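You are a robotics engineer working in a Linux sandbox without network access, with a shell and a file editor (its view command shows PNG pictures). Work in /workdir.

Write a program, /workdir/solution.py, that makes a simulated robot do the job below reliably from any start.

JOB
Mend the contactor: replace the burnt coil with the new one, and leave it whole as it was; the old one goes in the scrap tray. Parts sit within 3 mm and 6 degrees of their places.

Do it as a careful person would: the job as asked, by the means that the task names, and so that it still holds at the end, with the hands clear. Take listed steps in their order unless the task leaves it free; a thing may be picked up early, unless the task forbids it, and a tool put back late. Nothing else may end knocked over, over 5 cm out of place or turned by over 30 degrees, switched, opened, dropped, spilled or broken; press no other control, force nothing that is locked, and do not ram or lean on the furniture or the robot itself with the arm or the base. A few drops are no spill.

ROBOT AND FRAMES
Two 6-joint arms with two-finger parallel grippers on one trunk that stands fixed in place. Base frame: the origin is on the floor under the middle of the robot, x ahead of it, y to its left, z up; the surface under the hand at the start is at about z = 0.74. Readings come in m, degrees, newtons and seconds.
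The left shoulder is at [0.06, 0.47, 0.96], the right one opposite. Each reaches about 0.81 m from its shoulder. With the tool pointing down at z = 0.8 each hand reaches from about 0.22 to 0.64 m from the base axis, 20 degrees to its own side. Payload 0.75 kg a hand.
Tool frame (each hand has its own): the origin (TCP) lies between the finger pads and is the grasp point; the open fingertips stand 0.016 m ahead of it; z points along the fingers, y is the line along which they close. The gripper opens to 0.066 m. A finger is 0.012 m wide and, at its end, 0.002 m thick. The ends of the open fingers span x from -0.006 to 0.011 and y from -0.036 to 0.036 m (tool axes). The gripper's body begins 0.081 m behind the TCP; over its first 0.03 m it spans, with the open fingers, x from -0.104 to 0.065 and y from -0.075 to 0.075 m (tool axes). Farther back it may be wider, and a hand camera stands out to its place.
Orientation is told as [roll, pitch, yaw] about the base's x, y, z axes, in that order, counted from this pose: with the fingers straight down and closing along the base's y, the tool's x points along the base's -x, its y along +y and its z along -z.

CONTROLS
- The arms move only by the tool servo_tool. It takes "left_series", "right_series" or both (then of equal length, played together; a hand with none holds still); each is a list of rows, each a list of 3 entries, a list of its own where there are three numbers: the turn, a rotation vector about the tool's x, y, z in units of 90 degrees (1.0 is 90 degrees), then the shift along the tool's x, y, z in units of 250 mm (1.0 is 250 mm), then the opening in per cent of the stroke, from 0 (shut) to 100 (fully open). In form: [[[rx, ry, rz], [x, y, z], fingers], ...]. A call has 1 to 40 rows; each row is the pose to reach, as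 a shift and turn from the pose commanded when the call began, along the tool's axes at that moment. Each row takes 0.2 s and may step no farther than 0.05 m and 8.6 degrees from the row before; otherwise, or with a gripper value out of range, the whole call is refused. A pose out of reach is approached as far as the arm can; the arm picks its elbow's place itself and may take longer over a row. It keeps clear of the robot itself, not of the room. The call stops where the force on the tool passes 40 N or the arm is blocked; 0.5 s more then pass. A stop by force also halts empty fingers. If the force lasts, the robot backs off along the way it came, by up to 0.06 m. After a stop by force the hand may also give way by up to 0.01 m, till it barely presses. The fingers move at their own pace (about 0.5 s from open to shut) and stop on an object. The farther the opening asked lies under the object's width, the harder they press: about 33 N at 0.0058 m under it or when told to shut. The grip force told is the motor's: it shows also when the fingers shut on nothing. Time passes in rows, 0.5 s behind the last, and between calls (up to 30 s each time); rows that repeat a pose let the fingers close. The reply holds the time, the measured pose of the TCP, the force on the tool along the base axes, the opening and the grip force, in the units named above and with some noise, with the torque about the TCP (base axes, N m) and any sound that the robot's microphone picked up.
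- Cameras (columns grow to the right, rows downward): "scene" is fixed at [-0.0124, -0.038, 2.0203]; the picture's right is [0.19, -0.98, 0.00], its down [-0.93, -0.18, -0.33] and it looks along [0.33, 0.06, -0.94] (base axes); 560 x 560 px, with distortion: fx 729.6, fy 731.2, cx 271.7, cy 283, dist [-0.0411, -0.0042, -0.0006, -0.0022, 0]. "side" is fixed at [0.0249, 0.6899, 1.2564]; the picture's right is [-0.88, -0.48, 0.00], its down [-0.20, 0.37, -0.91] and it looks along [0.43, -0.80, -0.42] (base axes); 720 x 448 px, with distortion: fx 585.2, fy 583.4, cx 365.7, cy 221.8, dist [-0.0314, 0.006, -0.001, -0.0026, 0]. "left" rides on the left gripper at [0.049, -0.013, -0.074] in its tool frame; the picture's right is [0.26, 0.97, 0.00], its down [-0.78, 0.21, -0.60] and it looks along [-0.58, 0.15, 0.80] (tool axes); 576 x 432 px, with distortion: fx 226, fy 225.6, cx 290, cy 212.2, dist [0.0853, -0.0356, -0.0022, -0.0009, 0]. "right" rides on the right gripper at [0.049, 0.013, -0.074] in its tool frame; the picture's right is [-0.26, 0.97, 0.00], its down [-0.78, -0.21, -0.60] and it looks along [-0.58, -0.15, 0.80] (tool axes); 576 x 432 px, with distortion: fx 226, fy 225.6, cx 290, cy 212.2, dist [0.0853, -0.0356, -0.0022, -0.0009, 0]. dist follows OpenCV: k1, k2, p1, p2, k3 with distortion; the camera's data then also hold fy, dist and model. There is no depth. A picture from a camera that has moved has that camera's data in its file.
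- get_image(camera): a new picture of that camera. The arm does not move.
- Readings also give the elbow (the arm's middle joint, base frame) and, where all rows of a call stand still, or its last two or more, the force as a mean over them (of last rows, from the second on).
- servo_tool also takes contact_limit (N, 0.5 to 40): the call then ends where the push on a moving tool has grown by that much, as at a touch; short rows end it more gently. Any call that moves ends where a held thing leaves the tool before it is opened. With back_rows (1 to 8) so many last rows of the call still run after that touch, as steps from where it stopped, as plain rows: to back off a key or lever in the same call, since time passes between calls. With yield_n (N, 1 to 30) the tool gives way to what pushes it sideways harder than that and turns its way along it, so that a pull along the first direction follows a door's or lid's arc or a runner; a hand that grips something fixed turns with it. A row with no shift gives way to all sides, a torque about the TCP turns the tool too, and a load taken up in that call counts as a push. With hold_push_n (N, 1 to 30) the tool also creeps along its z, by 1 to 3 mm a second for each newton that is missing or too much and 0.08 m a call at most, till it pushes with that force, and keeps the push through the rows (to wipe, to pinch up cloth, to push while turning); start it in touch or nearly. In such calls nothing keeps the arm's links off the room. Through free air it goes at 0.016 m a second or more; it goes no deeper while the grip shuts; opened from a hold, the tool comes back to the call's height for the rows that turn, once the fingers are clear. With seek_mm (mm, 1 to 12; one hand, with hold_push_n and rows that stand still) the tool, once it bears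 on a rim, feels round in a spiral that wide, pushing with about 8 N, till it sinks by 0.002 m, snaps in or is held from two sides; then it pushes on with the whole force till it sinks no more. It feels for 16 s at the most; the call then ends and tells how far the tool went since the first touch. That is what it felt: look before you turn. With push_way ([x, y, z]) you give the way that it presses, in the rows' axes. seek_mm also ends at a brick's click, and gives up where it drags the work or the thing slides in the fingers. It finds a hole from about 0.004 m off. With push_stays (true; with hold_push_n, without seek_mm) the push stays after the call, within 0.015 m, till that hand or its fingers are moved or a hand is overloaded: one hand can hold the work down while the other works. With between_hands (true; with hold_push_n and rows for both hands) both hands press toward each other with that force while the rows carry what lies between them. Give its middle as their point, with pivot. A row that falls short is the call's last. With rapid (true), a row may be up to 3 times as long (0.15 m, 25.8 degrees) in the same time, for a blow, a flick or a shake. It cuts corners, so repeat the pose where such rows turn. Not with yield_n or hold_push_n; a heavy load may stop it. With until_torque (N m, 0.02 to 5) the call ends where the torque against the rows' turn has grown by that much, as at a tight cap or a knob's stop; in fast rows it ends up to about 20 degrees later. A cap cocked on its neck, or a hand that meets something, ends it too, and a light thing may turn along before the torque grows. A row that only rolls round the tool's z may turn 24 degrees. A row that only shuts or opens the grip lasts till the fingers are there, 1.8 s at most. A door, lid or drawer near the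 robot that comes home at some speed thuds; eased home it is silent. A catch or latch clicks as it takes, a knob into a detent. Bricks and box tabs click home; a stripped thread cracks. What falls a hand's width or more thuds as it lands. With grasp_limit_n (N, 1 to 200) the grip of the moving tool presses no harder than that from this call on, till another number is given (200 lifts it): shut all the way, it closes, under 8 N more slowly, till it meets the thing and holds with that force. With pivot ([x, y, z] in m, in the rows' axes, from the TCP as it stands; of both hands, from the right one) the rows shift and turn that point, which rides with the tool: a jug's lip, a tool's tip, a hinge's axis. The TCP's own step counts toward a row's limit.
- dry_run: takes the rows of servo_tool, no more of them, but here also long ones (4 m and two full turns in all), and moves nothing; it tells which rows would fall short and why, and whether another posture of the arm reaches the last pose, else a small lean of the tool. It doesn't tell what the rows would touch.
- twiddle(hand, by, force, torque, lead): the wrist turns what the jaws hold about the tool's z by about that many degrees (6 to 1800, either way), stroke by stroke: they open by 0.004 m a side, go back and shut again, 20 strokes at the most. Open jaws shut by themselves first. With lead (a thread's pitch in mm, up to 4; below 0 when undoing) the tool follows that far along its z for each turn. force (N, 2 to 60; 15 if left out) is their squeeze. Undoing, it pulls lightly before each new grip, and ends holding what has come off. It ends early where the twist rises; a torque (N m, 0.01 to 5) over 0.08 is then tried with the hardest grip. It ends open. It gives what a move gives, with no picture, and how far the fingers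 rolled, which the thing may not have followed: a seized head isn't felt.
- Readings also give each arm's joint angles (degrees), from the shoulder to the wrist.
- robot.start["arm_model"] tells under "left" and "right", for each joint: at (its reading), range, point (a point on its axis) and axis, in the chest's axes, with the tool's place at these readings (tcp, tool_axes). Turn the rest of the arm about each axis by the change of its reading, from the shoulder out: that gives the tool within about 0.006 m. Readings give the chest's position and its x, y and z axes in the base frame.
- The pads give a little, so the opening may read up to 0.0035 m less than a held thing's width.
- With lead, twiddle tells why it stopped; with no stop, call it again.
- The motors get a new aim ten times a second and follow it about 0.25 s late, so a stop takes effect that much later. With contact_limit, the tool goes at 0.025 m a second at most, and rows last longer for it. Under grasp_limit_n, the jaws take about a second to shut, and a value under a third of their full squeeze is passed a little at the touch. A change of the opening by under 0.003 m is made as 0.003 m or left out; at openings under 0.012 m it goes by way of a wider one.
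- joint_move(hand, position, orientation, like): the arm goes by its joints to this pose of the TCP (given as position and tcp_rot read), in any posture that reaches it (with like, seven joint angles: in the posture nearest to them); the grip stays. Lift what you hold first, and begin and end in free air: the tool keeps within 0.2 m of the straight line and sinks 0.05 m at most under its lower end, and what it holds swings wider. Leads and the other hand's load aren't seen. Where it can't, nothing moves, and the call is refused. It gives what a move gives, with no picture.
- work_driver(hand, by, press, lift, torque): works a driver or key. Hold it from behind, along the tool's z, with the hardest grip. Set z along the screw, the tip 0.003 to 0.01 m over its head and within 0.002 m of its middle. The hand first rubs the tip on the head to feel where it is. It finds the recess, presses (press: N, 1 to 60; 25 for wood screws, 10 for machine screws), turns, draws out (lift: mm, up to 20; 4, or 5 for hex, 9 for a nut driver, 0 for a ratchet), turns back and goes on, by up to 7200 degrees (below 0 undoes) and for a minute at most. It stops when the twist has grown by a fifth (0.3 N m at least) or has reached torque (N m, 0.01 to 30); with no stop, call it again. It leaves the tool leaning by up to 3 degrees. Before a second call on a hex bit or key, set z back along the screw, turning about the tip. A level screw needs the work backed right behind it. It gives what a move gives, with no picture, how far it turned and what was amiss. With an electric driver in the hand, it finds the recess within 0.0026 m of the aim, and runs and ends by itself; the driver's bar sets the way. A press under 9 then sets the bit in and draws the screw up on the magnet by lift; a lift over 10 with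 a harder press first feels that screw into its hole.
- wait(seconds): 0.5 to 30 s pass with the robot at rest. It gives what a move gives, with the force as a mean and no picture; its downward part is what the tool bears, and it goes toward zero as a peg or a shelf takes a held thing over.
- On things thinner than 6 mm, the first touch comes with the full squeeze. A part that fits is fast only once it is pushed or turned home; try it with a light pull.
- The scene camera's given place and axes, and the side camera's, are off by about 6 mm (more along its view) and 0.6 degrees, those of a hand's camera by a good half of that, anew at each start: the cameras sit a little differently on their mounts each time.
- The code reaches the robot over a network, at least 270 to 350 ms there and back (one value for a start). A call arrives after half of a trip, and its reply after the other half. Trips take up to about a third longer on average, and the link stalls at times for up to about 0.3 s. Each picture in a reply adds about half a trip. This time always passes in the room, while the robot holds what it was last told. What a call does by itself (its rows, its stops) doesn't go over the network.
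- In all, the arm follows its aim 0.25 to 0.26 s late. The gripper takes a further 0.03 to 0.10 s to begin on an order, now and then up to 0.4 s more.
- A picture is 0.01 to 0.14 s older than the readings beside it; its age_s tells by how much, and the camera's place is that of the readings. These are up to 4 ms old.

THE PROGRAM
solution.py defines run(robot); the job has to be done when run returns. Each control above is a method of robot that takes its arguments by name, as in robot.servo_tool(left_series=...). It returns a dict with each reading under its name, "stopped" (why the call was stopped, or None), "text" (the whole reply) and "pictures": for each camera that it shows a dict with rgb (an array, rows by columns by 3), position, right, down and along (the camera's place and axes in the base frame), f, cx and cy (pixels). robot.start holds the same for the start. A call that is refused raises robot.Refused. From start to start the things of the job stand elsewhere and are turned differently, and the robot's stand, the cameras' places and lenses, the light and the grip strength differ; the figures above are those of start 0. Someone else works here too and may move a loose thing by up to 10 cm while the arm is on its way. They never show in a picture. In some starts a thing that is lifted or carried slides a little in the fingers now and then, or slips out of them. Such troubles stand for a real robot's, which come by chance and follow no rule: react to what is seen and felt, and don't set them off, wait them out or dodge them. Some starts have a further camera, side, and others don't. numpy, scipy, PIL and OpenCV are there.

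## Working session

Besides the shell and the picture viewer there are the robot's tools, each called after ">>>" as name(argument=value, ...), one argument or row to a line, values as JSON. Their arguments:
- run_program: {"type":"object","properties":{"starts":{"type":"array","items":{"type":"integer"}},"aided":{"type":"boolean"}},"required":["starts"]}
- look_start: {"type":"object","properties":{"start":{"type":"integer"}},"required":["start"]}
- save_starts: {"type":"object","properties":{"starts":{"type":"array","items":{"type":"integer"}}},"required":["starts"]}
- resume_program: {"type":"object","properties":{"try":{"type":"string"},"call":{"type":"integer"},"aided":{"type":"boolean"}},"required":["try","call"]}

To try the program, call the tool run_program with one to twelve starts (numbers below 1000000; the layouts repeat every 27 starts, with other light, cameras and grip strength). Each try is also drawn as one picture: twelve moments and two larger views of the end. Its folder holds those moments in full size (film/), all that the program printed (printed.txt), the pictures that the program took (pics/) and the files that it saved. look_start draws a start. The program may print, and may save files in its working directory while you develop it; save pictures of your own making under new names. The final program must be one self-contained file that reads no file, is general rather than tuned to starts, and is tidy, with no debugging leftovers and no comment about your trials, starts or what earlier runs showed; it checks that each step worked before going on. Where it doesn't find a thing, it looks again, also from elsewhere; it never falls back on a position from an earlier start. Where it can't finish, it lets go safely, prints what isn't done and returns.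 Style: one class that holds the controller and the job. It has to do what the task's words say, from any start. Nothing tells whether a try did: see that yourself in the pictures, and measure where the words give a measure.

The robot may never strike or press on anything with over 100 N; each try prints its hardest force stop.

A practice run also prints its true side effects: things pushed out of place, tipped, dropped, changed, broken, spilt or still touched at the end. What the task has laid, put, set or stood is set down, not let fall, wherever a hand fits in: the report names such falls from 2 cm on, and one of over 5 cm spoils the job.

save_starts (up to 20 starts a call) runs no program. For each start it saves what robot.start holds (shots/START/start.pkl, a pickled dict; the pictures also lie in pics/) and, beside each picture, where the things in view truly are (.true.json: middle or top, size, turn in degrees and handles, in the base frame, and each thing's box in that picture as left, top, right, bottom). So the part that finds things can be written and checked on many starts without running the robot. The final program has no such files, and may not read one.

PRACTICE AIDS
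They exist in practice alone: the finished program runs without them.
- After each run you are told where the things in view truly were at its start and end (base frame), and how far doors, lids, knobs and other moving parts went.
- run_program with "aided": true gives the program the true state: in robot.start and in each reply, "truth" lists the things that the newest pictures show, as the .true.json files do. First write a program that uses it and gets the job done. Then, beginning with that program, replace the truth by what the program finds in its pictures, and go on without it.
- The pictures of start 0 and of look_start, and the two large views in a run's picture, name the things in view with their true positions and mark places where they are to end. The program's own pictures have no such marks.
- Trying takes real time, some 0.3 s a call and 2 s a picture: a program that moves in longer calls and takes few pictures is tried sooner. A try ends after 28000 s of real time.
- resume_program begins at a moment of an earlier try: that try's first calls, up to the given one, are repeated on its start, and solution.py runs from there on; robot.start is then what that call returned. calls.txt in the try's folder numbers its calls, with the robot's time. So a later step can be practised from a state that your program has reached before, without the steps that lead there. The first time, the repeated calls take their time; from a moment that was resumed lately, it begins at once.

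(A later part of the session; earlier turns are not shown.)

```bash
cd /workdir && cat src/c_hand.py && cat dev/build.sh dev/hook.py
```

```text
# ---------------------------------------------------------------- the hand (tool axes) and the arm

STROKE = 66 * MM
FINGERTIP = np.array([2.5, 0, 18]) * MM
# Lines of the outline of the finger at +y, as its camera sees it, counted from its gripping face.
FINGER_LINES = np.array([[(14.7, 18.6, -19.4), (6.9, 3.0, 18.3)], [(7.3, 0.2, 18.3), (-2.3, 0.1, 18.3)],
                         [(-2.3, 0.1, 18.3), (-25.4, 6.4, -49.4)]]) * MM
FINGER_BLADE = np.array([(7.3, 0, 18.3), (7, 3, 18.3), (-2.3, 0, 18.3), (-28, 7, -58), (21, 31, -50),
                         (18, 5, -40), (-26, 8, -72), (16, 8, -68), (16, 35, -62)]) * MM
FINGER_KNUCKLE = np.array([(x, y, z) for x, z in ((14, -24), (24, -41), (28.5, -49), (27, -56), (10, -60))
                           for y in (4, 36)]) * MM
JOINT_SIGNS = dict(left=(-1, 1, 1, -1, 1, -1), right=(1, 1, 1, 1, 1, 1))
JOINT_ZEROS = (0, -78.69, -11.31, 0, 0, 0)


def both_fingers(points, opening):
    points = points + [0, opening / 2, 0]
    return points * [1, -1, 1], points


def finger_edges(view, opening, correction):
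    counts = (24, 8, 36)
    line = np.vstack([np.linspace(a, b, n + 2)[1:-1] for (a, b), n in zip(FINGER_LINES, counts)])
    ways = np.repeat(FINGER_LINES[:, 1] - FINGER_LINES[:, 0], counts, 0)
    ways = np.vstack([ways * [-1, 1, -1], ways]) / np.tile(norm(ways), 2)[:, None]
    return edges_at(view, apply(correction, np.vstack(both_fingers(line, opening))),
                    ways @ correction[:3, :3].T, *(np.tile(TONES[side], (len(ways), 1)) for side in ("dark", "mat")))


def hand_points(opening):
    """Points on the fingers, the gripper's body and the camera, to be kept off other things."""
    finger = [(x, y, 18 - back) for back in (0, 6, 12, 20, 30, 42, 56, 72)
              for x in (-4 - 0.34 * back, 2.5, 9 + 0.2 * back + 8 * (back > 50))
              for y in (0, 3 + 0.4 * back)]
    palm = [(x, y, -81) for x in (-104, -70, -35, 0, 35, 65) for y in (-75, -38, 0, 38, 75)]
    camera = [(x, y, z) for x, z in ((42, -62), (66, -72)) for y in (-28, 0, 28)]
    return np.vstack(both_fingers(np.array(finger) * MM, opening) + (np.array(palm + camera) * MM,))


def joints_for(arm, tool):
    """Azimuth, shoulder pitch, elbow bend, forearm roll, wrist pitch and tool roll for a pose."""
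    upper, fore, hand = arm.lengths
    wrist = tool[..., :3, 3] - hand * tool[..., :3, 2] - arm.shoulder
    azimuth = np.arctan2(wrist[..., 1], wrist[..., 0])
    bend = np.arccos(np.clip((norm(wrist) ** 2 - upper ** 2 - fore ** 2) / (2 * upper * fore), -1, 1))
    pitch = (-np.arctan2(wrist[..., 2], norm(wrist[..., :2]))
             - np.arctan2(fore * np.sin(bend), upper + fore * np.cos(bend)))
    rest = turn("y", -pitch - bend) @ turn("z", -azimuth) @ tool @ turn("y", -np.pi / 2)
    return np.stack([azimuth, pitch, bend, np.arctan2(rest[..., 1, 0], -rest[..., 2, 0]),
                     np.arccos(np.clip(rest[..., 0, 0], -1, 1)),
                     np.arctan2(rest[..., 0, 1], rest[..., 0, 2])], -1)


def tool_for(arm, joints):
    upper, fore, hand = (shift([length, 0, 0]) for length in arm.lengths)
    q = np.moveaxis(joints, -1, 0)
    return (shift(arm.shoulder) @ turn("z", q[0]) @ turn("y", q[1]) @ upper @ turn("y", q[2]) @ fore
            @ turn("x", q[3]) @ turn("y", q[4]) @ hand @ turn("x", q[5]) @ turn("y", np.pi / 2))


def rates(arm, joints, point=(0, 0, 0)):
    """How the tool turns, and how a point of it moves (rows), with each joint (columns)."""
    tools = tool_for(arm, joints + 1e-4 * np.eye(7, 6, -1)) @ shift(point)
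    return np.hstack([rotvec_of(tools[1:] @ inverse(tools[0])), (tools[1:] - tools[0])[:, :3, 3]]).T / 1e-4


def joints_read(arm, reading):
    """The joint angles of a reading, made finer by the tool's position."""
    told = (np.delete(reading[arm.side + "_joint angles"], 2) * JOINT_SIGNS[arm.side] + JOINT_ZEROS) * DEG
    gap = reading[arm.side + "_position"] - tool_for(arm, told)[:3, 3]
    return told + np.linalg.pinv(rates(arm, told)[3:]) @ gap


def line_between(start, end, stride):
    """Poses in a straight line after start, up to end."""
    twist, way = rotvec_of(end @ inverse(start)), end[:3, 3] - start[:3, 3]
    count = int(max(norm(way) / stride, norm(twist) / (4 * DEG))) + 1
    part = np.arange(1, count + 1)[:, None] / count
    return shift(part * way) @ about(start[:3, 3], part * twist) @ start


# ---------------------------------------------------------------- the table, as a map of heights

CELL = 2 * MM
MAP_ORIGIN, MAP_SHAPE = np.array([0.0, -0.7]), (700, 500)
MAP_POINTS = np.dstack([*np.meshgrid(*(MAP_ORIGIN[i] + CELL * np.arange(MAP_SHAPE[1 - i]) for i in (0, 1))),
                        np.full(MAP_SHAPE, TABLE)])


def look_up(grid, points):
    cells = ((points[..., :2] - MAP_ORIGIN) / CELL).round().astype(int)
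    return grid[np.clip(cells[..., 1], 0, MAP_SHAPE[0] - 1), np.clip(cells[..., 0], 0, MAP_SHAPE[1] - 1)]


def widened(grid, margin):
    return cv2.dilate(grid, disc(round(margin / CELL)))


def distance_from(mask):
    return cv2.distanceTransform((~mask).astype(np.uint8), cv2.DIST_L2, 5) * CELL


def heights_of(name, at):
    grid = np.full(MAP_SHAPE, TABLE, np.float32)
    for box in sorted(apply(at, corners(BODIES[name].low, BODIES[name].high)), key=lambda b: b[:, 2].max()):
        fill_hull(grid, (box[:, :2] - MAP_ORIGIN) / CELL, float(box[:, 2].max()))
    return grid


def clearance(ground, tools, points):
    """How high above the ground the lowest of the points stays, for each pose of the tool."""
    placed = apply(tools, points)
    return (placed[..., 2] - look_up(ground, placed)).min(-1)


def grasps_of(name):
    """Tool poses in a part's frame: closing along any axis that fits, from all round that axis."""
    shape, grasps = BODIES[name], []
    for closing in (turn("z", np.pi / 2), np.eye(4), turn("x", np.pi / 2)):
        if 2 * shape.half @ np.abs(closing[:3, 1]) < STROKE - 8 * MM:
            tools = closing @ np.concatenate([turn("x", side) @ turn("y", np.arange(0, 360, 5) * DEG)
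                                              for side in (0, np.pi)])
            pinch = shape.middle if abs(closing[2, 1]) > 0.5 else shape.pinch * UP
            if name == "cover":  # held near one end and leaning outward, so that the camera sees past it
                tools = tools[tools[:, 2, 0] < 0.05]
                pinch = pinch + np.outer(np.sign(tools[:, 1, 0]), [0, 22 * MM, 0])
            grasps.append(shift(pinch) @ tools @ shift(-FINGERTIP))
    return np.concatenate(grasps)


def width_in(name, grasp):
    return 2 * BODIES[name].half @ np.abs(grasp[:3, 1]).round()


def misfit(name, at, goal):
    """Distance and angle between two poses of a part, like turns left aside."""
    likes = goal @ turn("z", np.arange(BODIES[name].symmetry) * 2 * np.pi / BODIES[name].symmetry)
    return norm(middle_of(name, at) - middle_of(name, goal)), angle_between(at, likes).min()


#!/bin/bash
cd /workdir; cat src/a_geometry.py src/b_vision.py src/c_hand.py src/d_job.py > core.py
if [ "$1" = final ]; then cp core.py solution.py; else cat core.py dev/hook.py | sed "s/^VERBOSE = 1/VERBOSE = ${1:-1}/" > solution.py; fi
python3 -m py_compile solution.py && wc -l core.py


# ================================================================= development hooks
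import pickle, time, traceback, sys
np.set_printoptions(suppress=True, precision=2, linewidth=200)
VERBOSE = 1
_fit = fit
_state = dict(n=0, robot=None)
def _t(): return _state['m'].reading['time']
def fit(view, guesses, fixed, twists, tries):
    f = _fit(view, guesses, fixed, twists, tries)
    _state['fits'].append(dict(pic=_state['n'] - 1, camera=view.camera.copy(), guesses=guesses, fixed=fixed, twists=twists, tries=tries, free=np.packbits(view.free), found=f and dict(poses=f.poses, score=f.score)))
    if f:
        n = list(f.poses)[0]; g = guesses[f.index][n]
        print(f'   fit p{_state["n"]-1} {list(f.poses)} s={f.score:.2f} n={f.size:.0f} u={f.surprise:.1f} d={(middle_of(n, f.poses[n]) - middle_of(n, g)) * 1000} r={rotvec_of(f.correction) / DEG}')
    else: print('   fit none', list(guesses[0]))
    return f
class Proxy:
    def __init__(s, robot): s.r = robot; s.start = robot.start; s.Refused = robot.Refused; s.log = []
    def __getattr__(s, name):
        def call(**kw):
            o = getattr(s.r, name)(**kw)
            if name == 'get_image':
                _state['n'] += 1
                q = dict(o); q['pictures'] = {k: dict(p, rgb=None) for k, p in o['pictures'].items()}
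                s.log.append((name, kw, q))
                if 'truth' in o: s.truth = o['truth']
            else: s.log.append((name, kw, o))
            return o
        return call
import zlib, base64
def snap(m, what, *a):
    _state['states'][len(m.robot.log)] = (what, a and a[0], zlib.compress(pickle.dumps(dict(arms=[vars(x) for x in m.arms], args=a, rest={k: v for k, v in vars(m).items() if k not in ('robot', 'arms', 'reading')}))))
class Dev(Mender):
    def bring(s, *a): snap(s, 'bring', *a); return Mender.bring(s, *a)
    def insert(s, arm, *a): snap(s, 'insert', arm.holds, arm.side, *a); return Mender.insert(s, arm, *a)
    def recover(s, *a): snap(s, 'recover'); return Mender.recover(s, *a)
    def follow(s, arm, path, free=True):
        q0 = arm.angles; f0 = arm.trim.copy(); l0 = arm.aim - q0; by = sys._getframe(1).f_code.co_name
        try: Mender.follow(s, arm, path, free)
        finally:
            q1 = arm.angles; qg = path[-1]; e = (s.tool(arm) - s.tool(arm, qg))[:3, 3] * 1000
            _state['moves'].append(dict(side=arm.side, q0=q0, q1=q1, qg=qg, f0=f0, l0=l0, l1=arm.aim - q1, free=free, n=len(path), e=e, F=s.reading[arm.side + '_wrist_force'], by=by, t=_t()))
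            if VERBOSE > 1: print(f'     mv t={_t():.0f} {by} n={len(path)} z={(s.tool(arm)[2,3]-TABLE)*1000:.1f} e={e} want={(qg-q0)/DEG} miss={(q1-qg)/DEG} F={s.reading[arm.side+"_wrist_force"]}')
    def command(s, arm, aims):
        try: Mender.command(s, arm, aims)
        finally:
            if s.reading.get('heard') or s.reading['stopped']: print(f'  t={_t():.0f} call {len(s.robot.log)} HEARD {s.reading.get("heard")} STOP {s.reading["stopped"]} F={s.reading[arm.side+"_wrist_force"]} w={s.width(arm)*1000:.1f}')
    def see_grip(s, arm, view):
        g = arm.grip; Mender.see_grip(s, arm, view); d = (arm.grip - g)[:3, 3] * 1000; r = rotvec_of(arm.grip @ inverse(g)) / DEG
        if norm(d) > 1.5 or norm(r) > 1.5: print(f'  t={_t():.0f} p{_state["n"]-1} grip moved {d} {r}')
    def calibrate(s, arm, picture):
        Mender.calibrate(s, arm, picture)
        if VERBOSE > 1: print('   mount', arm.side, round(arm.mount_score, 2), arm.mount[:3, 3] * 1000)
    def plan(s, name, where):
        arm, g, goal, final = r = Mender.plan(s, name, where)
        a, b = s.things[name] @ g, goal @ g
        d = lambda t: f'{t[:3,3]*1000} lean {np.arcsin(t[2,0])/-DEG:.0f} span {norm(t[:3,3]-arm.lengths[2]*t[:3,2]-arm.shoulder):.3f} roll {s.joints(arm,t)[5]/DEG:.0f}'
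        print(f't={_t():.0f} call {len(s.robot.log)} p{_state["n"]} PLAN {name}->{where} {arm.side} final={final} from {d(a)} to {d(b)}')
        return r
    def set_fingers(s, arm, o):
        Mender.set_fingers(s, arm, o)
        if o == 0: print(f'  t={_t():.0f} grip {s.width(arm)*1000:.1f} F={s.reading[arm.side+"_wrist_force"]} skew={rotvec_of(arm.skew)/DEG} off={arm.offset*1000}')
    def line_up(s, arm, seat, *a):
        Mender.line_up(s, arm, seat, *a); m = inverse(seat) @ s.tool(arm) @ arm.grip
        print(f'  t={_t():.0f} p{_state["n"]-1} entered {m[:3,3]*1000} {rotvec_of(m)/DEG}')
    def descend(s, arm, goal, *a):
        r = Mender.descend(s, arm, goal, *a)
        print(f'  t={_t():.0f} descend touch={r} e={(s.tool(arm)-goal)[:3,3]*1000} F={s.reading[arm.side+"_wrist_force"]}')
        return r
    def see_seated(s, arm, view, name):
        Mender.see_seated(s, arm, view, name); m = inverse(s.seat_of(name)) @ s.things[name]
        print(f'  t={_t():.0f} SEATED? {name} {m[:3,3]*1000} {rotvec_of(m)/DEG}')
def run(robot):
    p = Proxy(robot); _state.update(n=0, fits=[], moves=[], states={}); m = _state['m'] = Dev(p)
    try: m.mend()
    except Exception: print(traceback.format_exc())
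    print('END t', _t(), 'calls', len(p.log), 'pics', _state['n'], 'cpu', round(time.process_time()))
    if type(robot).__name__ != 'Offline': pickle.dump(dict(start=robot.start, log=p.log, fits=_state['fits'], moves=_state['moves'], states=_state['states']), open('record.pkl', 'wb'))

def resumed(robot, blob):
    p = Proxy(robot); _state.update(n=0, fits=[], moves=[], states={}); d = pickle.loads(zlib.decompress(base64.b64decode(blob)))
    m = _state['m'] = Dev.__new__(Dev); vars(m).update(d['rest']); m.robot, m.reading = p, robot.start
    m.arms = [SimpleNamespace(**x) for x in d['arms']]
    return m, d['args']
def finish(m):
    print('END t', _t(), 'calls', len(m.robot.log), 'pics', _state['n'], 'cpu', round(time.process_time()))
    pickle.dump(dict(start=m.robot.start, log=m.robot.log, fits=_state['fits'], moves=_state['moves'], states=_state['states']), open('record.pkl', 'wb'))
```

```bash
cd /workdir && sed -n 1,420p src/d_job.py
```

```text
# ---------------------------------------------------------------- the job

STEPS = (("cover", "aside"), ("carrier", "aside"), ("armature", "aside"), ("burnt coil", "tray"),
         ("new coil", "seat"), ("armature", "seat"), ("carrier", "seat"), ("cover", "seat"))
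GOOD_FIT = 0.45
# A motor leads its joint by the friction, and by a sag that grows with the lever of the hand's
# weight (first row turning down, second row up). A joint at rest sticks, then slips by a least step.
FRICTION = np.array([0.13, 0.35, 0.39, 0.16, 0.22, 0.17]) * DEG
SAG = np.array([[0, 4.0, 0.8, 2.2, 3.6, 0], [0, 0.95, 0.8, 2.2, 3.6, 0]]) * DEG
LEAD_AT_REST = np.array([0, -0.55, -0.31, 0, 0.1, 0]) * DEG
SLIP = np.array([0.14, 0.2, 0.45, 0.2, 0.28, 0.25]) * DEG
JOINT_SETS = np.array(list(np.ndindex((2,) * 6)))[1:]
# Errors of the tool that count alike: about x, y, z and along x, y, z.
LEEWAY = np.array([0.9 * DEG, 0.9 * DEG, 0.6 * DEG, 0.5 * MM, 0.5 * MM, 1.8 * MM])


class Mender:
    """Drives both arms through the job. A step that goes wrong raises RuntimeError and is redone."""

    def __init__(self, robot):
        self.robot, self.reading = robot, robot.start
        self.arms = [self.new_arm(side) for side in ("left", "right")]
        self.things = {}
        self.latched = True
        self.mat = np.zeros(MAP_SHAPE, bool)
        self.backdrop = np.full(MAP_SHAPE, TABLE + 0.1, np.float32)

    def new_arm(self, side):
        start = self.robot.start
        model = start["arm_model"][side]
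        chain = np.array([model["point"][1], model["point"][3], model["point"][5], model["tcp"]])
        arm = SimpleNamespace(
            side=side, lengths=norm(np.diff(chain, axis=0)),
            shoulder=start["chest position"] + chain[0] @ np.array(start["chest axes"]),
            trim=np.zeros((2, 6)), parked=False, skew=np.eye(4), offset=np.zeros(3), fixed_at=None,
            mount=None, mount_score=-1.0, opening=STROKE, holds=None, grip=None)
        arm.angles = joints_read(arm, start)
        arm.aim = arm.angles + LEAD_AT_REST
        return arm

    # ------------------------------------------------------------ moving

    def width(self, arm):
        return self.reading[arm.side + "_grip_width"]

    def tool(self, arm, angles=None):
        """The tool's true pose: that of the joints, corrected by what the camera last saw."""
        read = tool_for(arm, arm.angles if angles is None else angles)
        true = arm.skew @ read
        true[..., :3, 3] = read[..., :3, 3] + arm.offset
        return true

    def set_tool(self, arm, true):
        read = tool_for(arm, arm.angles)
        arm.skew, arm.offset = pose(rotvec_of(true @ inverse(read))), true[:3, 3] - read[:3, 3]
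        arm.fixed_at = arm.angles

    def joints(self, arm, tools):
        """The joint angles at which the tool truly has these poses."""
        read = inverse(arm.skew) @ tools
        read[..., :3, 3] = tools[..., :3, 3] - arm.offset
        return joints_for(arm, read)

    def swung(self, arm, tool, rise):
        """The pose to which the shoulder alone brings the tool when it lifts it by that much."""
        angles = self.joints(arm, tool)
        return self.tool(arm, angles + np.eye(6)[1] * rise / rates(arm, angles)[5, 1])

    def leads(self, arm, angles):
        return np.outer([-1, 1], FRICTION) + SAG * rates(arm, angles)[5] + arm.trim

    def command(self, arm, aims):
        """Send the motors through these joint angles, in rows that servo_tool accepts."""
        path = [arm.aim]
        for aim in aims:
            a, b = tool_for(arm, np.array([path[-1], aim]))
            rows = int(max(norm(b[:3, 3] - a[:3, 3]) / 0.04, angle_between(a, b) / (7 * DEG))) + 1
            path += list(np.linspace(path[-1], aim, rows + 1)[1:])
        for first in range(1, len(path), 40):
            aims = np.array(path[first:first + 40])
            rows = [[(rotvec_of(step) / (np.pi / 2)).tolist(), (step[:3, 3] / 0.25).tolist(),
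                     float(100 * arm.opening / STROKE)]
                    for step in inverse(tool_for(arm, arm.aim)) @ tool_for(arm, aims)]
            self.reading = self.robot.servo_tool(**{arm.side + "_series": rows})
            self.latched |= "snap" in self.reading.get("heard", "")
            arm.angles, arm.aim, arm.parked = joints_read(arm, self.reading), aims[-1], False
            if self.reading["stopped"]:
                arm.trim[:] = 0
                arm.aim = arm.angles + self.leads(arm, arm.angles).mean(0)
            if arm.holds and self.width(arm) < width_in(arm.holds, inverse(arm.grip)) - 8 * MM:
                name, arm.holds = arm.holds, None
                raise RuntimeError(f"the {name} left the fingers")
            if self.reading["stopped"]:
                raise RuntimeError(self.reading["stopped"])

    def follow(self, arm, path, free=True):
        """Move through joint angles with each motor leading, and learn from where the joints stop."""
        there, since, way, aims = arm.angles, arm.angles, np.zeros(6), [arm.aim]
        for angles in path:
            turning = np.sign(angles - there) * (np.abs(angles - there) > SLIP / 3)
            since = np.where(turning * (turning != way), there, since)
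            way, there = np.where(turning, turning, way), np.where(turning, angles, there)
            down, up = self.leads(arm, angles)
            aims.append(np.where(turning, angles + np.where(turning > 0, up, down), aims[-1]))
        self.command(arm, aims[1:])
        asked, short = np.abs(there - since), there - arm.angles
        telling = (asked > 0.9 * SLIP) & (free | (short * way < 0.4 * asked))
        sides = np.array([way < 0, way > 0]) | (asked > 5 * DEG)
        arm.trim = np.clip(arm.trim + 0.45 * short * telling * sides, -1.5 * DEG, 1.5 * DEG)

    def glide(self, arm, goal, stride=10 * MM, free=True):
        self.follow(arm, self.joints(arm, line_between(self.tool(arm), goal, stride)), free)

    def errors(self, arm, goal):
        """What each joint does at the fingertips or the held part, and what is wanted, in leeways."""
        effects = rates(arm, arm.angles, arm.grip[:3, 3] if arm.holds else FINGERTIP) / LEEWAY[:, None]
        return effects, effects @ (self.joints(arm, goal) - arm.angles)

    def nudge(self, arm, goal, free=True):
        """Make a short move with only those joints that are worth unsticking."""
        effects, wanted = self.errors(arm, goal)
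        steps = np.linalg.pinv(effects * JOINT_SETS[:, None]) @ wanted
        steps = JOINT_SETS * np.sign(steps) * np.maximum(np.abs(steps), SLIP)
        reversing = steps * (arm.aim - arm.angles - self.leads(arm, arm.angles).mean(0)) < 0
        scatter = JOINT_SETS * SLIP * norm(effects.T) * np.where(reversing, 0.7, 0.5)
        best = np.argmin(np.hypot(norm(steps @ effects.T - wanted), norm(scatter)))
        self.follow(arm, [arm.angles + steps[best]], free)

    def settle(self, arm, goal, leeways, tries=5):
        """Glide to the goal and nudge the tool until it is within so many leeways."""
        if np.abs(self.errors(arm, goal)[1]).max() > 8:
            self.glide(arm, goal)
        for _ in range(tries):
            if np.abs(self.errors(arm, goal)[1]).max() < leeways:
                return
            self.nudge(arm, goal)

    def descend(self, arm, goal, stride):
        """Go straight down to the goal in short steps; True if something bears the tool up."""
        height = self.tool(arm)[2, 3] - goal[2, 3]
        for level in np.linspace(height, 0, int(max(height, 0) / stride) + 2)[1:]:
            self.nudge(arm, raised(goal, level), free=False)
            before, height = height, self.tool(arm)[2, 3] - goal[2, 3]
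            if height - level > 6 * MM and before - height < 0.4 * stride:
                return True
        return False

    def relax(self, arm):
        """Stop pressing: aim each joint where it stands."""
        self.command(arm, [arm.angles + self.leads(arm, arm.angles).mean(0)])

    def set_fingers(self, arm, opening):
        arm.opening = min(opening, STROKE)
        self.command(arm, [arm.aim] * 2)

    def ground(self, without=None, wide=False):
        """Heights of everything on the table, with a margin that is narrow round the contactor."""
        ground = self.backdrop
        for name, at in self.things.items():
            if name != without:
                margin = 14 if wide else 2 if name == "base" or self.is_seated(name) else 6
                ground = np.maximum(ground, widened(heights_of(name, at), margin * MM))
        return ground

    def travel(self, arm, goal):
        """Go up, across and down to the goal, or as low over it as is safe."""
        points = hand_points(self.width(arm))
        margin = 18 * MM if arm.fixed_at is not None else 35 * MM
        if arm.holds:
            points, margin = np.vstack([points, apply(arm.grip, BODIES[arm.holds].points[::3])]), 14 * MM
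        start = self.tool(arm)
        ends = self.joints(arm, np.array([start, goal]))
        count = int(max(norm(goal[:3, 3] - start[:3, 3]) / 0.025, np.abs(ends[1] - ends[0]).max() / (6 * DEG)))
        part = np.linspace(0, 1, count + 2)[:, None]
        tools = self.tool(arm, ends[0] + part * (ends[1] - ends[0]))
        lift = margin - clearance(self.ground(wide=True), tools, points)
        end = raised(goal, max(lift[-1], 0))
        tools = raised(tools, np.maximum((tools[:, 2, 3] + lift).max() - tools[:, 2, 3], 0))
        self.follow(arm, self.joints(arm, np.concatenate([
            line_between(start, tools[0], 12 * MM), tools[1:], line_between(tools[-1], end, 15 * MM)])))

    def park(self, arm):
        if not arm.parked:
            self.travel(arm, shift([*arm.shoulder[:2] + [0.27, 0], TABLE + 0.24]) @ turn("y", np.pi))
            arm.parked = True

    # ------------------------------------------------------------ looking

    def picture(self, camera):
        return self.robot.get_image(camera=camera)["pictures"][camera]

    def calibrate(self, arm, picture):
        """Find where the camera sits on the hand from the outline of the open fingers."""
        view = view_of(picture)
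        view.camera = inverse(tool_for(arm, arm.angles)) @ view.camera
        found = best_match(view, [lambda change: finger_edges(view, self.width(arm), change)],
                           spread(view.camera, (0.3, 0.3, 0.3), (2, 2, 4.5)), 24)
        if found.score > arm.mount_score:
            arm.mount, arm.mount_score = inverse(found.correction) @ view.camera, found.score

    def hand_view(self, arm):
        picture = self.picture(arm.side)
        if arm.mount_score < 0.95 and self.width(arm) > 60 * MM:
            self.calibrate(arm, picture)
        tool = self.tool(arm)
        view = view_of(picture, tool @ arm.mount)
        for shape in (FINGER_BLADE, FINGER_KNUCKLE):
            for finger in both_fingers(shape, self.width(arm)):
                fill_hull(view.free, project(view, apply(tool, finger)), 0)
        view.free = cv2.erode(view.free, np.ones((7, 7), np.uint8))
        return view

    def doubt(self, arm):
        """How unsure the tool's pose is; that grows with the way gone since the camera fixed it."""
        tilt, place = 3.0, 11.0
        if arm.fixed_at is not None:
            gone = np.abs(arm.angles - arm.fixed_at).sum() / DEG
            tilt, place = min(0.5 + 0.025 * gone, 2.5), min(1.2 + 0.07 * gone, 7.0)
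        return spread(shift(self.tool(arm)[:3, 3]), [tilt] * 3, [place, place, min(place, 6)])

    def others(self, *names):
        """The poses of all things but these, with what the hands hold."""
        held = {arm.holds: self.tool(arm) @ arm.grip for arm in self.arms if arm.holds}
        return {name: at for name, at in {**self.things, **held}.items() if name not in names}

    def refix(self, arm, view, correction):
        self.set_tool(arm, correction @ self.tool(arm))
        view.camera = correction @ view.camera

    def see_base(self, arm, view, without=None):
        """Fix the tool's pose by the contactor, which stands still."""
        whole = {name: at for name, at in self.things.items()
                 if name == "base" or name != without and self.is_seated(name)}
        twists = self.doubt(arm)
        for scale, tries in ((1, 24), (2, 60)):
            found = fit(view, [whole], self.others(*whole), twists * scale, tries)
            if found and found.score > GOOD_FIT:
                self.refix(arm, view, inverse(found.correction))
                return
        raise RuntimeError("the contactor is not where it was expected")

    def see_loose(self, arm, view, name):
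        """Look for a thing that lies on the table near its known place, and level the tool by it."""
        at = self.things[name]
        twists = np.vstack([self.doubt(arm), spread(shift(middle_of(name, at)), (0.2, 0.2, 4), (4, 4, 0.2))])
        found = fit(view, [{name: at}], self.others(name), twists, 30)
        if not found or found.score < GOOD_FIT:
            del self.things[name]
            raise RuntimeError(f"the {name} is not where it was expected")
        seen, tool = found.poses[name], self.tool(arm)
        up = at[:3, :3].T @ UP
        correction = about(tool[:3, 3], np.cross(seen[:3, :3] @ up, UP))
        gap = middle_of(name, at) - middle_of(name, correction @ seen)
        correction = shift(gap if arm.fixed_at is None and norm(gap) < 35 * MM else gap * UP) @ correction
        self.refix(arm, view, correction)
        self.things[name] = correction @ seen

    def see_grip(self, arm, view):
        """Measure how the held part sits between the fingers."""
        name, tool = arm.holds, self.tool(arm)
        for scale, tries in ((1, 12), (3, 60)):
            twists = spread(tool @ shift([0, 0, 10 * MM]), (0.6, 2.5 * scale, 0.6), (2 * scale, 0.6, 2 * scale))
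            found = fit(view, [{name: tool @ arm.grip}], self.others(name), twists, tries)
            if found and found.score > GOOD_FIT:
                arm.grip = inverse(tool) @ found.poses[name]
                return
        raise RuntimeError(f"the {name} can't be made out in the hand")

    def see_seated(self, arm, view, name):
        """Measure where a part lies in or on the contactor."""
        at = self.things[name]
        found = fit(view, [{name: at}], self.others(name), spread(at, (1.5, 1.5, 1), (1, 1, 1.5)), 12)
        if not found or found.score < GOOD_FIT - 0.1:
            del self.things[name]
            raise RuntimeError(f"the {name} can't be made out in the contactor")
        self.things[name] = found.poses[name]

    def search(self, view, name, doubt):
        """Look all over a view for a thing; it is noted and True is returned if it is there."""
        shape, others, fits = BODIES[name], self.others(name), []
        yaws = turn("z", np.arange(0, 360 / shape.symmetry, 15) * DEG)
        for place in sightings(view, name, others, 3):
            guesses = [{name: shift(place) @ yaw} for yaw in yaws]
            if name == "base":
                guesses = [dict(guess, cover=raised(guess[name], BODIES["cover"].seat)) for guess in guesses]
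            twists = np.vstack([doubt, spread(shift(place), (0.1, 0.1, 5), (9, 9, 0.5))])
            fits.append(fit(view, guesses, others, twists, 1))
        found = max(filter(None, fits), key=lambda found: found.evidence, default=None)
        if not found or found.score < GOOD_FIT - 0.1:
            return False
        at = found.poses[name]
        self.things[name] = shift([at[0, 3], at[1, 3], TABLE]) @ turn("z", np.arctan2(at[1, 0], at[0, 0]))
        return True

    def scene_view(self):
        for arm in self.arms:
            self.park(arm)
        return view_of(self.picture("scene"))

    def find(self, name):
        if not self.search(self.scene_view(), name, np.zeros((0, 6))):
            raise RuntimeError(f"the {name} was not found")

    def survey(self):
        """Find the things, the free mat, and what rises behind it."""
        for arm in self.arms:
            self.calibrate(arm, self.robot.start["pictures"][arm.side])
        view = self.scene_view()
        for name in ("base", "tray", "new coil"):
            if not self.search(view, name, np.zeros((0, 6))):
                self.find(name)
            if name == "base":
                self.things.update({part: self.seat_of(part) for part, _ in STEPS[:4]})
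        on_mat = np.isin(colour_map(view), ("mat", "shade")) | silhouette(view, self.things, 4)
        mat = sample(on_mat.astype(np.uint8), project(view, MAP_POINTS))
        mat = cv2.morphologyEx(mat, cv2.MORPH_CLOSE, np.ones((7, 7), np.uint8))
        regions = cv2.connectedComponents(mat)[1]
        self.mat = regions == look_up(regions, self.things["base"][:3, 3])
        behind = MAP_POINTS[..., 0] > self.things["base"][0, 3]
        rise = 2 * distance_from(self.mat)
        self.backdrop = (TABLE + np.minimum(rise, np.where(behind, 0.15, 0.015))).astype(np.float32)

    # ------------------------------------------------------------ planning

    def seat_of(self, name):
        return raised(self.things["base"], BODIES[name].seat)

    def is_seated(self, name):
        distance, angle = misfit(name, self.things[name], self.seat_of(name))
        return name != "base" and distance < 3.2 * MM and angle < 4 * DEG

    def is_at(self, name, where):
        if where == "seat":
            return self.is_seated(name) and (name != "cover" or self.latched)
        holder = self.things["tray" if where == "tray" else "base"]
        spot = np.abs(apply(inverse(holder), apply(self.things[name], hull_of(name))))
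        if where == "tray":
            return spot[:, :2].max() < 53 * MM and spot[:, 2].min() < TRAY_FLOOR + 4 * MM
        return (spot.mean(0)[:2] > BODIES["base"].half[:2]).any()

    def free_spots(self, name, yaws):
        """Poses for a part on the free mat, and a cost for those with little room round them."""
        room = distance_from(~self.mat | (self.ground(name) > TABLE + MM))
        places = MAP_POINTS[::10, ::10][room[::10, ::10] > 40 * MM]
        spots = (shift(places)[:, None] @ yaws).reshape(-1, 4, 4)
        gap = look_up(room, apply(spots, BODIES[name].points[::12])).min(1)
        near = norm(spots[:, :2, 3] - self.things["base"][:2, 3])
        cost = (np.maximum(55 * MM - gap, 0) / (20 * MM)) ** 2 + 3 * near
        return spots[gap > 18 * MM], cost[gap > 18 * MM]

    def goals(self, name, where):
        """Poses in which a part may end up, with their costs."""
        if where == "aside":
            spots, costs = self.free_spots(name, pose(rotvec_of(self.things["base"]))[None])
            return spots, costs + 10 * np.maximum(0.14 - np.abs(spots[:, 1, 3]), 0)  # leaves the middle free
        if where == "tray":
            yaws = turn("z", np.arange(0, 360, 15) * DEG)
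            return raised(self.things["tray"], TRAY_FLOOR) @ yaws, np.zeros(len(yaws))
        likes = self.seat_of(name) @ turn("z", np.arange(BODIES[name].symmetry) * np.pi)
        return likes[[np.argmin(angle_between(self.things[name], likes))]], np.zeros(1)

    def efforts(self, arm, name, places, grasps):
        """The cost of each grasp (columns) on the part at each place (rows); infinite if it fails."""
        tools = places[:, None] @ grasps
        span = norm(tools[..., :3, 3] - arm.offset - arm.lengths[2] * tools[..., :3, 2] - arm.shoulder)
        lean = np.arccos(np.clip(-tools[..., 2, 2], -1, 1))
        able = (span < 0.57) & (span > 0.27) & (lean < 56 * DEG) & (np.abs(tools[..., 2, 1]) < 0.4)
        cost, tools = np.full(able.shape, np.inf), tools[able]
        if able.any():
            angles, points = self.joints(arm, tools) / DEG, hand_points(STROKE)
            limited = (angles[:, 1] > -13) | (angles[:, 4] > 116) | (angles[:, 4] < 20) | (np.abs(angles[:, 5]) > 160)
            blocked = clearance(self.ground(name), tools, points) < 0.5 * MM
            tight = clearance(self.ground(name, wide=True), tools, points) < 0
            cost[able] = np.where(limited | blocked, np.inf, (lean[able] / (25 * DEG)) ** 2 + tight
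                                  + (np.maximum(span[able] - 0.51, 0) / 0.025) ** 3 + (angles[:, 5] / 180) ** 2)
        return cost

    def plan(self, name, where):
        """The arm, grasp and goal of the next move, and whether that goal is only a stop on the way."""
        start, (goals, goal_costs) = self.things[name][None], self.goals(name, where)
        grasps = grasps_of(name)
        grasps = grasps[np.minimum((start @ grasps)[:, 2, 2], grasps[:, 2, 2]) < -0.5]
        picks = [self.efforts(arm, name, start, grasps) for arm in self.arms]
        drops = [self.efforts(arm, name, goals, grasps) + goal_costs[:, None] for arm in self.arms]
        costs, ends, final = np.add(picks, drops), goals, True
        if not costs.size or costs.min() > 7:
            spots, spot_costs = self.free_spots(name, turn("z", np.arange(0, 360, 20) * DEG))
            keep = np.argsort(spot_costs + 20 * np.abs(spots[:, 1, 3]))[:1200]
            stops = np.array([self.efforts(arm, name, spots[keep], grasps) for arm in self.arms])
            onward = (stops + np.min(drops, 1, initial=np.inf)[:, None]).min((0, 2)) + spot_costs[keep] + 3
            detours = picks + stops + onward[:, None]
            if detours.min(initial=np.inf) < costs.min(initial=np.inf):
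                costs, ends, final = detours, spots[keep], False
        if not np.isfinite(costs).any():
            raise RuntimeError(f"there is no way to move the {name}")
        side, end, grasp = np.unravel_index(costs.argmin(), costs.shape)
        return self.arms[side], grasps[grasp], ends[end], final

    # ------------------------------------------------------------ handling

    def see(self, arm, name):
        view = self.hand_view(arm)
        if self.is_seated(name):
            self.see_base(arm, view)
        else:
            self.see_loose(arm, view, name)

    def pick(self, arm, name, grasp):
        planned = self.things[name]
        self.travel(arm, raised(planned @ grasp @ shift([0, 0, -30 * MM]), 30 * MM))
        self.see(arm, name)
        distance, angle = misfit(name, self.things[name], planned)
        if distance > 20 * MM or angle > 12 * DEG:
            raise RuntimeError(f"the {name} has moved")
        for _ in range(3):
            at = self.things[name]
            top = apply(at, hull_of(name))[:, 2].max()
            depth = top - apply(at @ grasp, hand_points(STROKE))[:, 2].min()
            self.settle(arm, raised(at @ grasp, depth + 7 * MM), 3)
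            self.see(arm, name)
```

```bash
cd /workdir && sed -n 421,900p src/d_job.py
```

```text
            if norm((self.things[name] @ grasp - self.tool(arm))[:2, 3]) < 4 * MM:
                break
        goal = self.things[name] @ grasp
        if self.descend(arm, raised(goal, 1.5 * MM), 6 * MM):
            raise RuntimeError(f"the fingers met something beside the {name}")
        self.settle(arm, goal, 1.5, tries=4)
        self.set_fingers(arm, 0)
        if abs(self.width(arm) - width_in(name, grasp) + MM) > 3.5 * MM:
            raise RuntimeError(f"the fingers missed the {name}")
        arm.holds, arm.grip = name, inverse(self.tool(arm)) @ self.things.pop(name)
        self.latched &= name != "cover"

    def release(self, arm):
        """Let go of a part that rests on something, and rise to where the camera sees it."""
        self.relax(arm)
        name, arm.holds = arm.holds, None
        self.things[name] = self.tool(arm) @ arm.grip
        self.set_fingers(arm, self.width(arm) + 11 * MM)
        self.glide(arm, raised(self.tool(arm), 38 * MM))
        self.set_fingers(arm, STROKE)

    def set_down(self, arm, goal, in_tray):
        name = arm.holds
        self.travel(arm, goal @ inverse(arm.grip))
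        view = self.hand_view(arm)
        self.see_grip(arm, view)
        if in_tray:
            before = self.things["tray"]
            self.see_loose(arm, view, "tray")
            goal = self.things["tray"] @ inverse(before) @ goal
        tool = goal @ inverse(arm.grip)
        self.settle(arm, raised(tool, 8 * MM), 4)
        if not self.descend(arm, raised(tool, -24 * MM), 4 * MM):
            raise RuntimeError(f"nothing bears the {name}")
        self.release(arm)
        self.things[name] = goal
        self.see_loose(arm, self.hand_view(arm), name)

    def line_up(self, arm, seat):
        """Look and correct until the shoulder alone would lower the held part into its guides."""
        name, shape = arm.holds, BODIES[arm.holds]
        foot, rim = hull_of(name)[::2], raised(seat, shape.rim - shape.seat)
        for _ in range(8):
            view = self.hand_view(arm)
            self.see_grip(arm, view)
            self.see_base(arm, view)
            gap = (self.tool(arm) @ arm.grip)[2, 3] - rim[2, 3]
            entry = self.swung(arm, self.tool(arm), -gap)
            miss = apply(inverse(rim) @ entry @ arm.grip, foot) - foot
            if np.abs(miss[:, :2]).max() < 0.7 * MM and np.ptp(miss[:, 2]) < 2 * MM and gap < 8 * MM:
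                break
            hover = gap if 3 * MM < gap < 7 * MM else 5 * MM
            self.settle(arm, self.swung(arm, rim @ inverse(arm.grip), hover), 0.8 if gap < 10 * MM else 2)
        self.follow(arm, [self.joints(arm, self.swung(arm, self.tool(arm), -gap - 2 * MM))], free=False)

    def insert(self, arm, seat):
        name, shape = arm.holds, BODIES[arm.holds]
        self.travel(arm, seat @ inverse(arm.grip))
        for _ in range(6):
            self.line_up(arm, seat)
            tool = seat @ inverse(arm.grip)
            self.descend(arm, raised(tool, -8 * MM), 4.5 * MM)
            if self.tool(arm)[2, 3] - tool[2, 3] < 4 * MM:
                self.release(arm)
                view = self.hand_view(arm)
                self.see_base(arm, view, without=name)
                self.see_seated(arm, view, name)
                return
            self.relax(arm)
            self.glide(arm, raised(tool, shape.rim - shape.seat + 12 * MM), 6 * MM)
        raise RuntimeError(f"the {name} does not go in")

    def press_home(self, arm):
        """Push on the middle of the cover with shut fingers until it snaps in."""
        over = self.tool(arm)
        top = apply(self.things["cover"], 2 * BODIES["cover"].middle[None])
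        touching = shift((top - apply(over, FINGERTIP[None]))[0]) @ over
        self.set_fingers(arm, 0)
        self.settle(arm, raised(touching, 7 * MM), 4)
        for depth in np.arange(3, 28, 3) * MM:
            if not self.latched:
                self.glide(arm, raised(touching, -depth), 4 * MM, free=False)
        self.relax(arm)
        self.glide(arm, over)
        self.set_fingers(arm, STROKE)
        if not self.latched:
            raise RuntimeError("the cover does not snap in")

    def recover(self):
        """Get the hands empty and clear after a step that went wrong."""
        for arm in self.arms:
            if arm.holds:
                name = arm.holds
                self.things[name] = self.tool(arm) @ arm.grip
                spots, costs = self.goals(name, "aside")
                costs = costs + self.efforts(arm, name, spots, inverse(arm.grip)[None])[:, 0]
                del self.things[name]
                self.set_down(arm, spots[costs.argmin()], False)
            elif not arm.parked:
                self.set_fingers(arm, STROKE)
                self.glide(arm, raised(self.tool(arm), 30 * MM))

    def bring(self, name, where):
        """Move a part to its seat, to the tray or aside; True once it is seen to be there."""
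        for _ in range(8):
            try:
                for thing in (name, "tray")[:1 + (where == "tray")]:
                    if thing not in self.things:
                        self.find(thing)
                if self.is_at(name, where):
                    return True
                arm, grasp, goal, final = self.plan(name, where)
                self.park(self.arms[arm is self.arms[0]])
                self.pick(arm, name, grasp)
                if final and where == "seat":
                    self.insert(arm, goal)
                    if name == "cover" and self.is_seated(name):
                        self.press_home(arm)
                else:
                    self.set_down(arm, goal, final and where == "tray")
            except RuntimeError as trouble:
                print(f"Moving the {name}: {trouble}.")
                self.recover()
        return False

    def mend(self):
        self.survey()
        for index, (name, where) in enumerate(STEPS):
            if not self.bring(name, where):
                print("Not done:", ", ".join(f"{name} to {where}" for name, where in STEPS[index:]))
                break
        for arm in self.arms:
            self.park(arm)


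def run(robot):
    Mender(robot).mend()
```

```bash
cd /workdir && ls runs runs/*012* | head -80; cat dev/log.sh dev/resume.py dev/rec.py dev/sh.py dev/replay.py dev/t13.py dev/p1.py
```

```text
runs:
003_start4
004_start4
005_start4
006_start4
007_start4
008_start4
009_start0
009_start4
010_start4
011_start0
011_start4
012_start1
012_start2
012_start3
012_start5
013_start3

runs/012_start1:
calls.txt
film
film.png
pics
printed.txt
record.pkl
solution.py

runs/012_start2:
calls.txt
film
film.png
pics
printed.txt
record.pkl
solution.py

runs/012_start3:
calls.txt
film
film.png
pics
printed.txt
record.pkl
solution.py

runs/012_start5:
calls.txt
film
film.png
pics
printed.txt
record.pkl
solution.py
#!/bin/bash
for r in /workdir/runs/$1; do echo == $r; grep -v "mv t" $r/printed.txt | grep -v "   fit" | grep -v "   mount" | cut -c1-${2:-170}; done
# usage: resume.py RUN CALL test.py [verbose]; without CALL lists the snapshots
import sys,pickle,base64,subprocess
d=pickle.load(open(f'/workdir/runs/{sys.argv[1]}/record.pkl','rb'))['states']
if len(sys.argv)<3: print({k:v[:2] for k,v in d.items()});sys.exit()
subprocess.run(['/workdir/dev/build.sh',(sys.argv+['1'])[4]])
open('/workdir/solution.py','a').write(f'\nBLOB={base64.b64encode(d[int(sys.argv[2])][2])!r}\n'+open(sys.argv[3]).read())
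import sys,pickle,glob,time,json
exec(open('/workdir/core.py').read())
sys.path.insert(0,'/workdir/dev')
from mont import mont
np.set_printoptions(suppress=True,precision=2,linewidth=170)
class Rec:
    def __init__(s,run):
        s.dir=glob.glob(f'/workdir/runs/{run}')[0]; d=pickle.load(open(s.dir+'/record.pkl','rb')); s.__dict__.update(d)
        s.calls=[i for i,c in enumerate(s.log) if c[0]=='get_image']
    def picture(s,n):
        i=s.calls[n]; cam,p=list(s.log[i][2]['pictures'].items())[0]
        if p.get('rgb') is not None: return dict(p,rgb=cv2.imdecode(p['rgb'],1))
        fs=sorted(f for f in glob.glob(s.dir+'/pics/*.png') if not f.split('/')[-1].startswith('000_'))
        fs.sort(key=lambda f:int(f.split('/')[-1].split('_')[0]))
        return dict(p,rgb=cv2.imread(fs[n])[...,::-1].copy())
    def view(s,f):
        v=view_of(s.picture(f['pic']),f['camera'].copy()); v.free=np.unpackbits(f['free'])[:v.free.size].reshape(v.free.shape); return v
    def fits_of(s,n): return [f for f in s.fits if f['pic']==n]
def drawfit(view,moving,fixed,im=None,s=2,col=(0,255,255)):
    if im is None:
        im=cv2.resize((np.clip((view.tone**2-8)/255,0,1)**.7*255).astype(np.uint8)[...,::-1],None,fx=s,fy=s,interpolation=cv2.INTER_CUBIC)
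    e=outline(view,moving,fixed)
    off=np.arange(-1,1.1,.25)
    r=response(view.sharp,e,e.pixels[:,None]+off[:,None]*e.normals[:,None]).max(1) if len(e.pixels) else []
    for u,c,k in zip(e.pixels,e.crease,r): cv2.circle(im,tuple(np.round(((u+.5)*s-.5)*16).astype(int).tolist()),14,(255,0,255) if k<.2 else (255,255,0) if c else col,-1,cv2.LINE_AA,4)
    return im,e
def crop(view,moving,fixed,size=540,pad=14):
    e=outline(view,moving,fixed); lo,hi=e.pixels.min(0)-pad,e.pixels.max(0)+pad; c=(lo+hi)/2; h=(hi-lo).max()/2
    s=max(2,int(size/2/h)+1); im,_=drawfit(view,moving,fixed,s=s)
    return cv2.resize(cv2.getRectSubPix(im,(int(2*h*s),)*2,tuple(((c+.5)*s).tolist())),(size,size),interpolation=cv2.INTER_AREA)
# usage: sh.py run pic:idx ...
exec(open('/workdir/dev/rec.py').read())
R=Rec(sys.argv[1]);ims=[]
for a in sys.argv[2:]:
    n,k=(list(map(int,a.split(':')))+[0])[:2]; f=R.fits_of(n)[k]; v=R.view(f)
    g=fit(v,f['guesses'],f['fixed'],f['twists'],f['tries'])
    im=crop(v,g.poses,f['fixed']); cv2.putText(im,f'{a} {g.score:.2f}',(5,20),0,.6,(255,255,255),2); ims.append(im)
mont(ims,3 if len(ims)!=4 else 2,'/workdir/pics/m.png')
# replays a recorded run offline with the present code, to get state snapshots
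exec(open('/workdir/dev/rec.py').read())
exec(open('/workdir/dev/hook.py').read().replace('VERBOSE = 1','VERBOSE = 0'))
r=Rec(sys.argv[1])
class Offline:
    Refused=KeyError;start=r.start;i=0;n=0
    def get_image(s,camera):
        s.i+=1;s.n+=1;return dict(pictures={camera:r.picture(s.n-1)})
    def servo_tool(s,**kw):
        s.i+=1;assert s.i<=int(sys.argv[2]);return r.log[s.i-1][2]
import io,contextlib
with contextlib.redirect_stdout(io.StringIO()): run(Offline())
d=pickle.load(open(r.dir+'/record.pkl','rb'));d['states']=_state['states'];pickle.dump(d,open(r.dir+'/record.pkl','wb'))
print({k:v[:2] for k,v in d['states'].items()})
def run(robot):
    m, args = resumed(robot, BLOB); arm = m.arms[args[1] == 'right']; seat = args[2]; name = arm.holds; shape = BODIES[name]
    def rows_to(tools):
        out, at = [], inverse(tool_for(arm, arm.aim))
        return [[(rotvec_of(s) / (np.pi / 2)).tolist(), (s[:3, 3] / .25).tolist(), 0.0] for s in at @ tools]
    res = []
    for yaw, lean, z, y in [(yaw, lean, z, y) for yaw, lean in ((-90, 0), (-90, 15), (-90, 30), (0, 0), (0, 20), (-45, 15), (-180, 0), (-135, 15)) for z, y in ((.762, .0), (.762, .1), (.762, .2), (.762, .3), (.84, .1), (.762, -.1))]:
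        xs = np.arange(.33, .13, -.005)
        tools = shift(np.stack([xs, 0 * xs + y, 0 * xs + z], 1)) @ turn('y', -lean * DEG) @ turn('z', yaw * DEG) @ turn('y', np.pi)
        try: o = m.robot.dry_run(left_series=rows_to(tools)); t = o['text']
        except Exception as e: t = repr(e)
        res.append((yaw, lean, z, y, t)); print(yaw, lean, z, y, t[:260].replace('\n', ' | '))
    pickle.dump(res, open('dry.pkl', 'wb'))
    try:
        m.travel(arm, seat @ inverse(arm.grip))
        for off in ((0, 0), (0, 2.5), (0, -2.5), (2.5, 0), (-2.5, 0), (2, 2), (-2, -2)):
            for k in range(2):
                v = m.hand_view(arm); m.see_grip(arm, v); m.see_base(arm, v)
                m.settle(arm, raised(seat @ shift([off[0] * MM, off[1] * MM, 0]), shape.rim - shape.seat + 4 * MM) @ inverse(arm.grip), 1.2, tries=3)
            def where(): d = inverse(seat) @ m.tool(arm) @ arm.grip; return f'{d[:3,3]*1000} {rotvec_of(d)/DEG}'
            print('OFF', off, 'start', where(), 't', _t())
            m.reading = m.robot.servo_tool(left_series=[[[0, 0, 0], [0, 0, 0], 0]] * 3, hold_push_n=10, seek_mm=4, push_way=(-m.tool(arm)[2, :3]).tolist())
            arm.angles = joints_read(arm, m.reading)
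            print([l for l in m.reading['text'].split('\n') if not l.startswith(('right_', 'chest', 'left_', 'time'))], m.reading['left_wrist_force'])
            print('   end', where(), 't', _t())
            v = m.hand_view(arm); m.see_grip(arm, v); m.see_base(arm, v); print('   seen', where())
            arm.aim = arm.angles + m.leads(arm, arm.angles).mean(0)
            m.glide(arm, raised(m.tool(arm), 28 * MM))
            T = tool_for(arm, arm.angles) @ turn('y', np.pi)
            m.reading = m.robot.joint_move(hand='left', position=T[:3, 3].tolist(), orientation=Rotation.from_matrix(T[:3, :3]).as_euler('xyz', degrees=True).tolist(), like=m.reading['left_joint angles'])
            arm.aim = arm.angles; arm.angles = joints_read(arm, m.reading); arm.trim[:] = 0
            print('   joint_move lead', (arm.aim - arm.angles) / DEG, 't', _t(), [l for l in m.reading['text'].split('\n') if not l.startswith(('right_', 'chest', 'left_', 'time'))])
    except Exception: print(traceback.format_exc())
    finish(m)
import sys,pickle,json,glob,time
exec(open('/workdir/core.py').read())
np.set_printoptions(suppress=True,precision=2,linewidth=200)
class R: pass
for s in eval(sys.argv[1]):
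    st=pickle.load(open(f'/workdir/shots/{s}/start.pkl','rb'));th={}
    for f in glob.glob(f'/workdir/shots/{s}/pics/*.true.json'):
        for t in json.load(open(f))['things']:
            if 'centre' in t: th[t['name']]=t
    r=R();r.start=st;m=Mender(r)
    if s==0:
        for a in m.arms:
            q=joints_for(a,m.read_pose(a));print(q/DEG,st[a.side+'_joint angles'],np.abs(tool_for(a,q)-m.read_pose(a)).max())
    P=lambda t:shift([*t['centre'][:2],TABLE])@turn('z',(t['yaw']+90)*DEG)
    m.things={'base':P(th['arc cover']),'tray':P(th['scrap tray']),'new coil':P(th['new coil'])}
    m.things.update({p:m.seat_of(p) for p,_ in STEPS[:4]});b=m.things['base'][:3,3]
    X,Y=MAP_POINTS[...,0],MAP_POINTS[...,1]
    if 'leaflet' in th: L=inverse(P(th['leaflet']));far=apply(L,MAP_POINTS)[...,0]<-.075
    else: far=X<b[0]+.13
    m.mat=(X>b[0]-.2)&(np.abs(Y-b[1])<.3)&far
    m.backdrop=(TABLE+np.minimum(2*distance_from(m.mat),np.where(X>b[0],.15,.015))).astype(np.float32)
    out=f'{s:2d}';t0=time.time()
    for name,where in STEPS:
        for k in range(3):
            try: arm,g,goal,final=m.plan(name,where)
            except RuntimeError as e: out+=' FAIL';break
            d=lambda t:f'{np.arcsin(t[2,0])/-DEG:.0f}/{norm(t[:3,3]-arm.lengths[2]*t[:3,2]-arm.shoulder)*1000:.0f}'
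            a,c=m.things[name]@g,goal@g
            out+=f' |{name[:3]} {arm.side[0]} {d(a)}>{norm(c[:3,3]-arm.lengths[2]*c[:3,2]-arm.shoulder)*1000:.0f}'+(f'{(goal[:2,3]-b[:2])*1000}'.replace('.','').replace('  ',' ') if where=='aside' or not final else '')
            m.things[name]=goal
            if final: break
    print(out,round(time.time()-t0,1))
```

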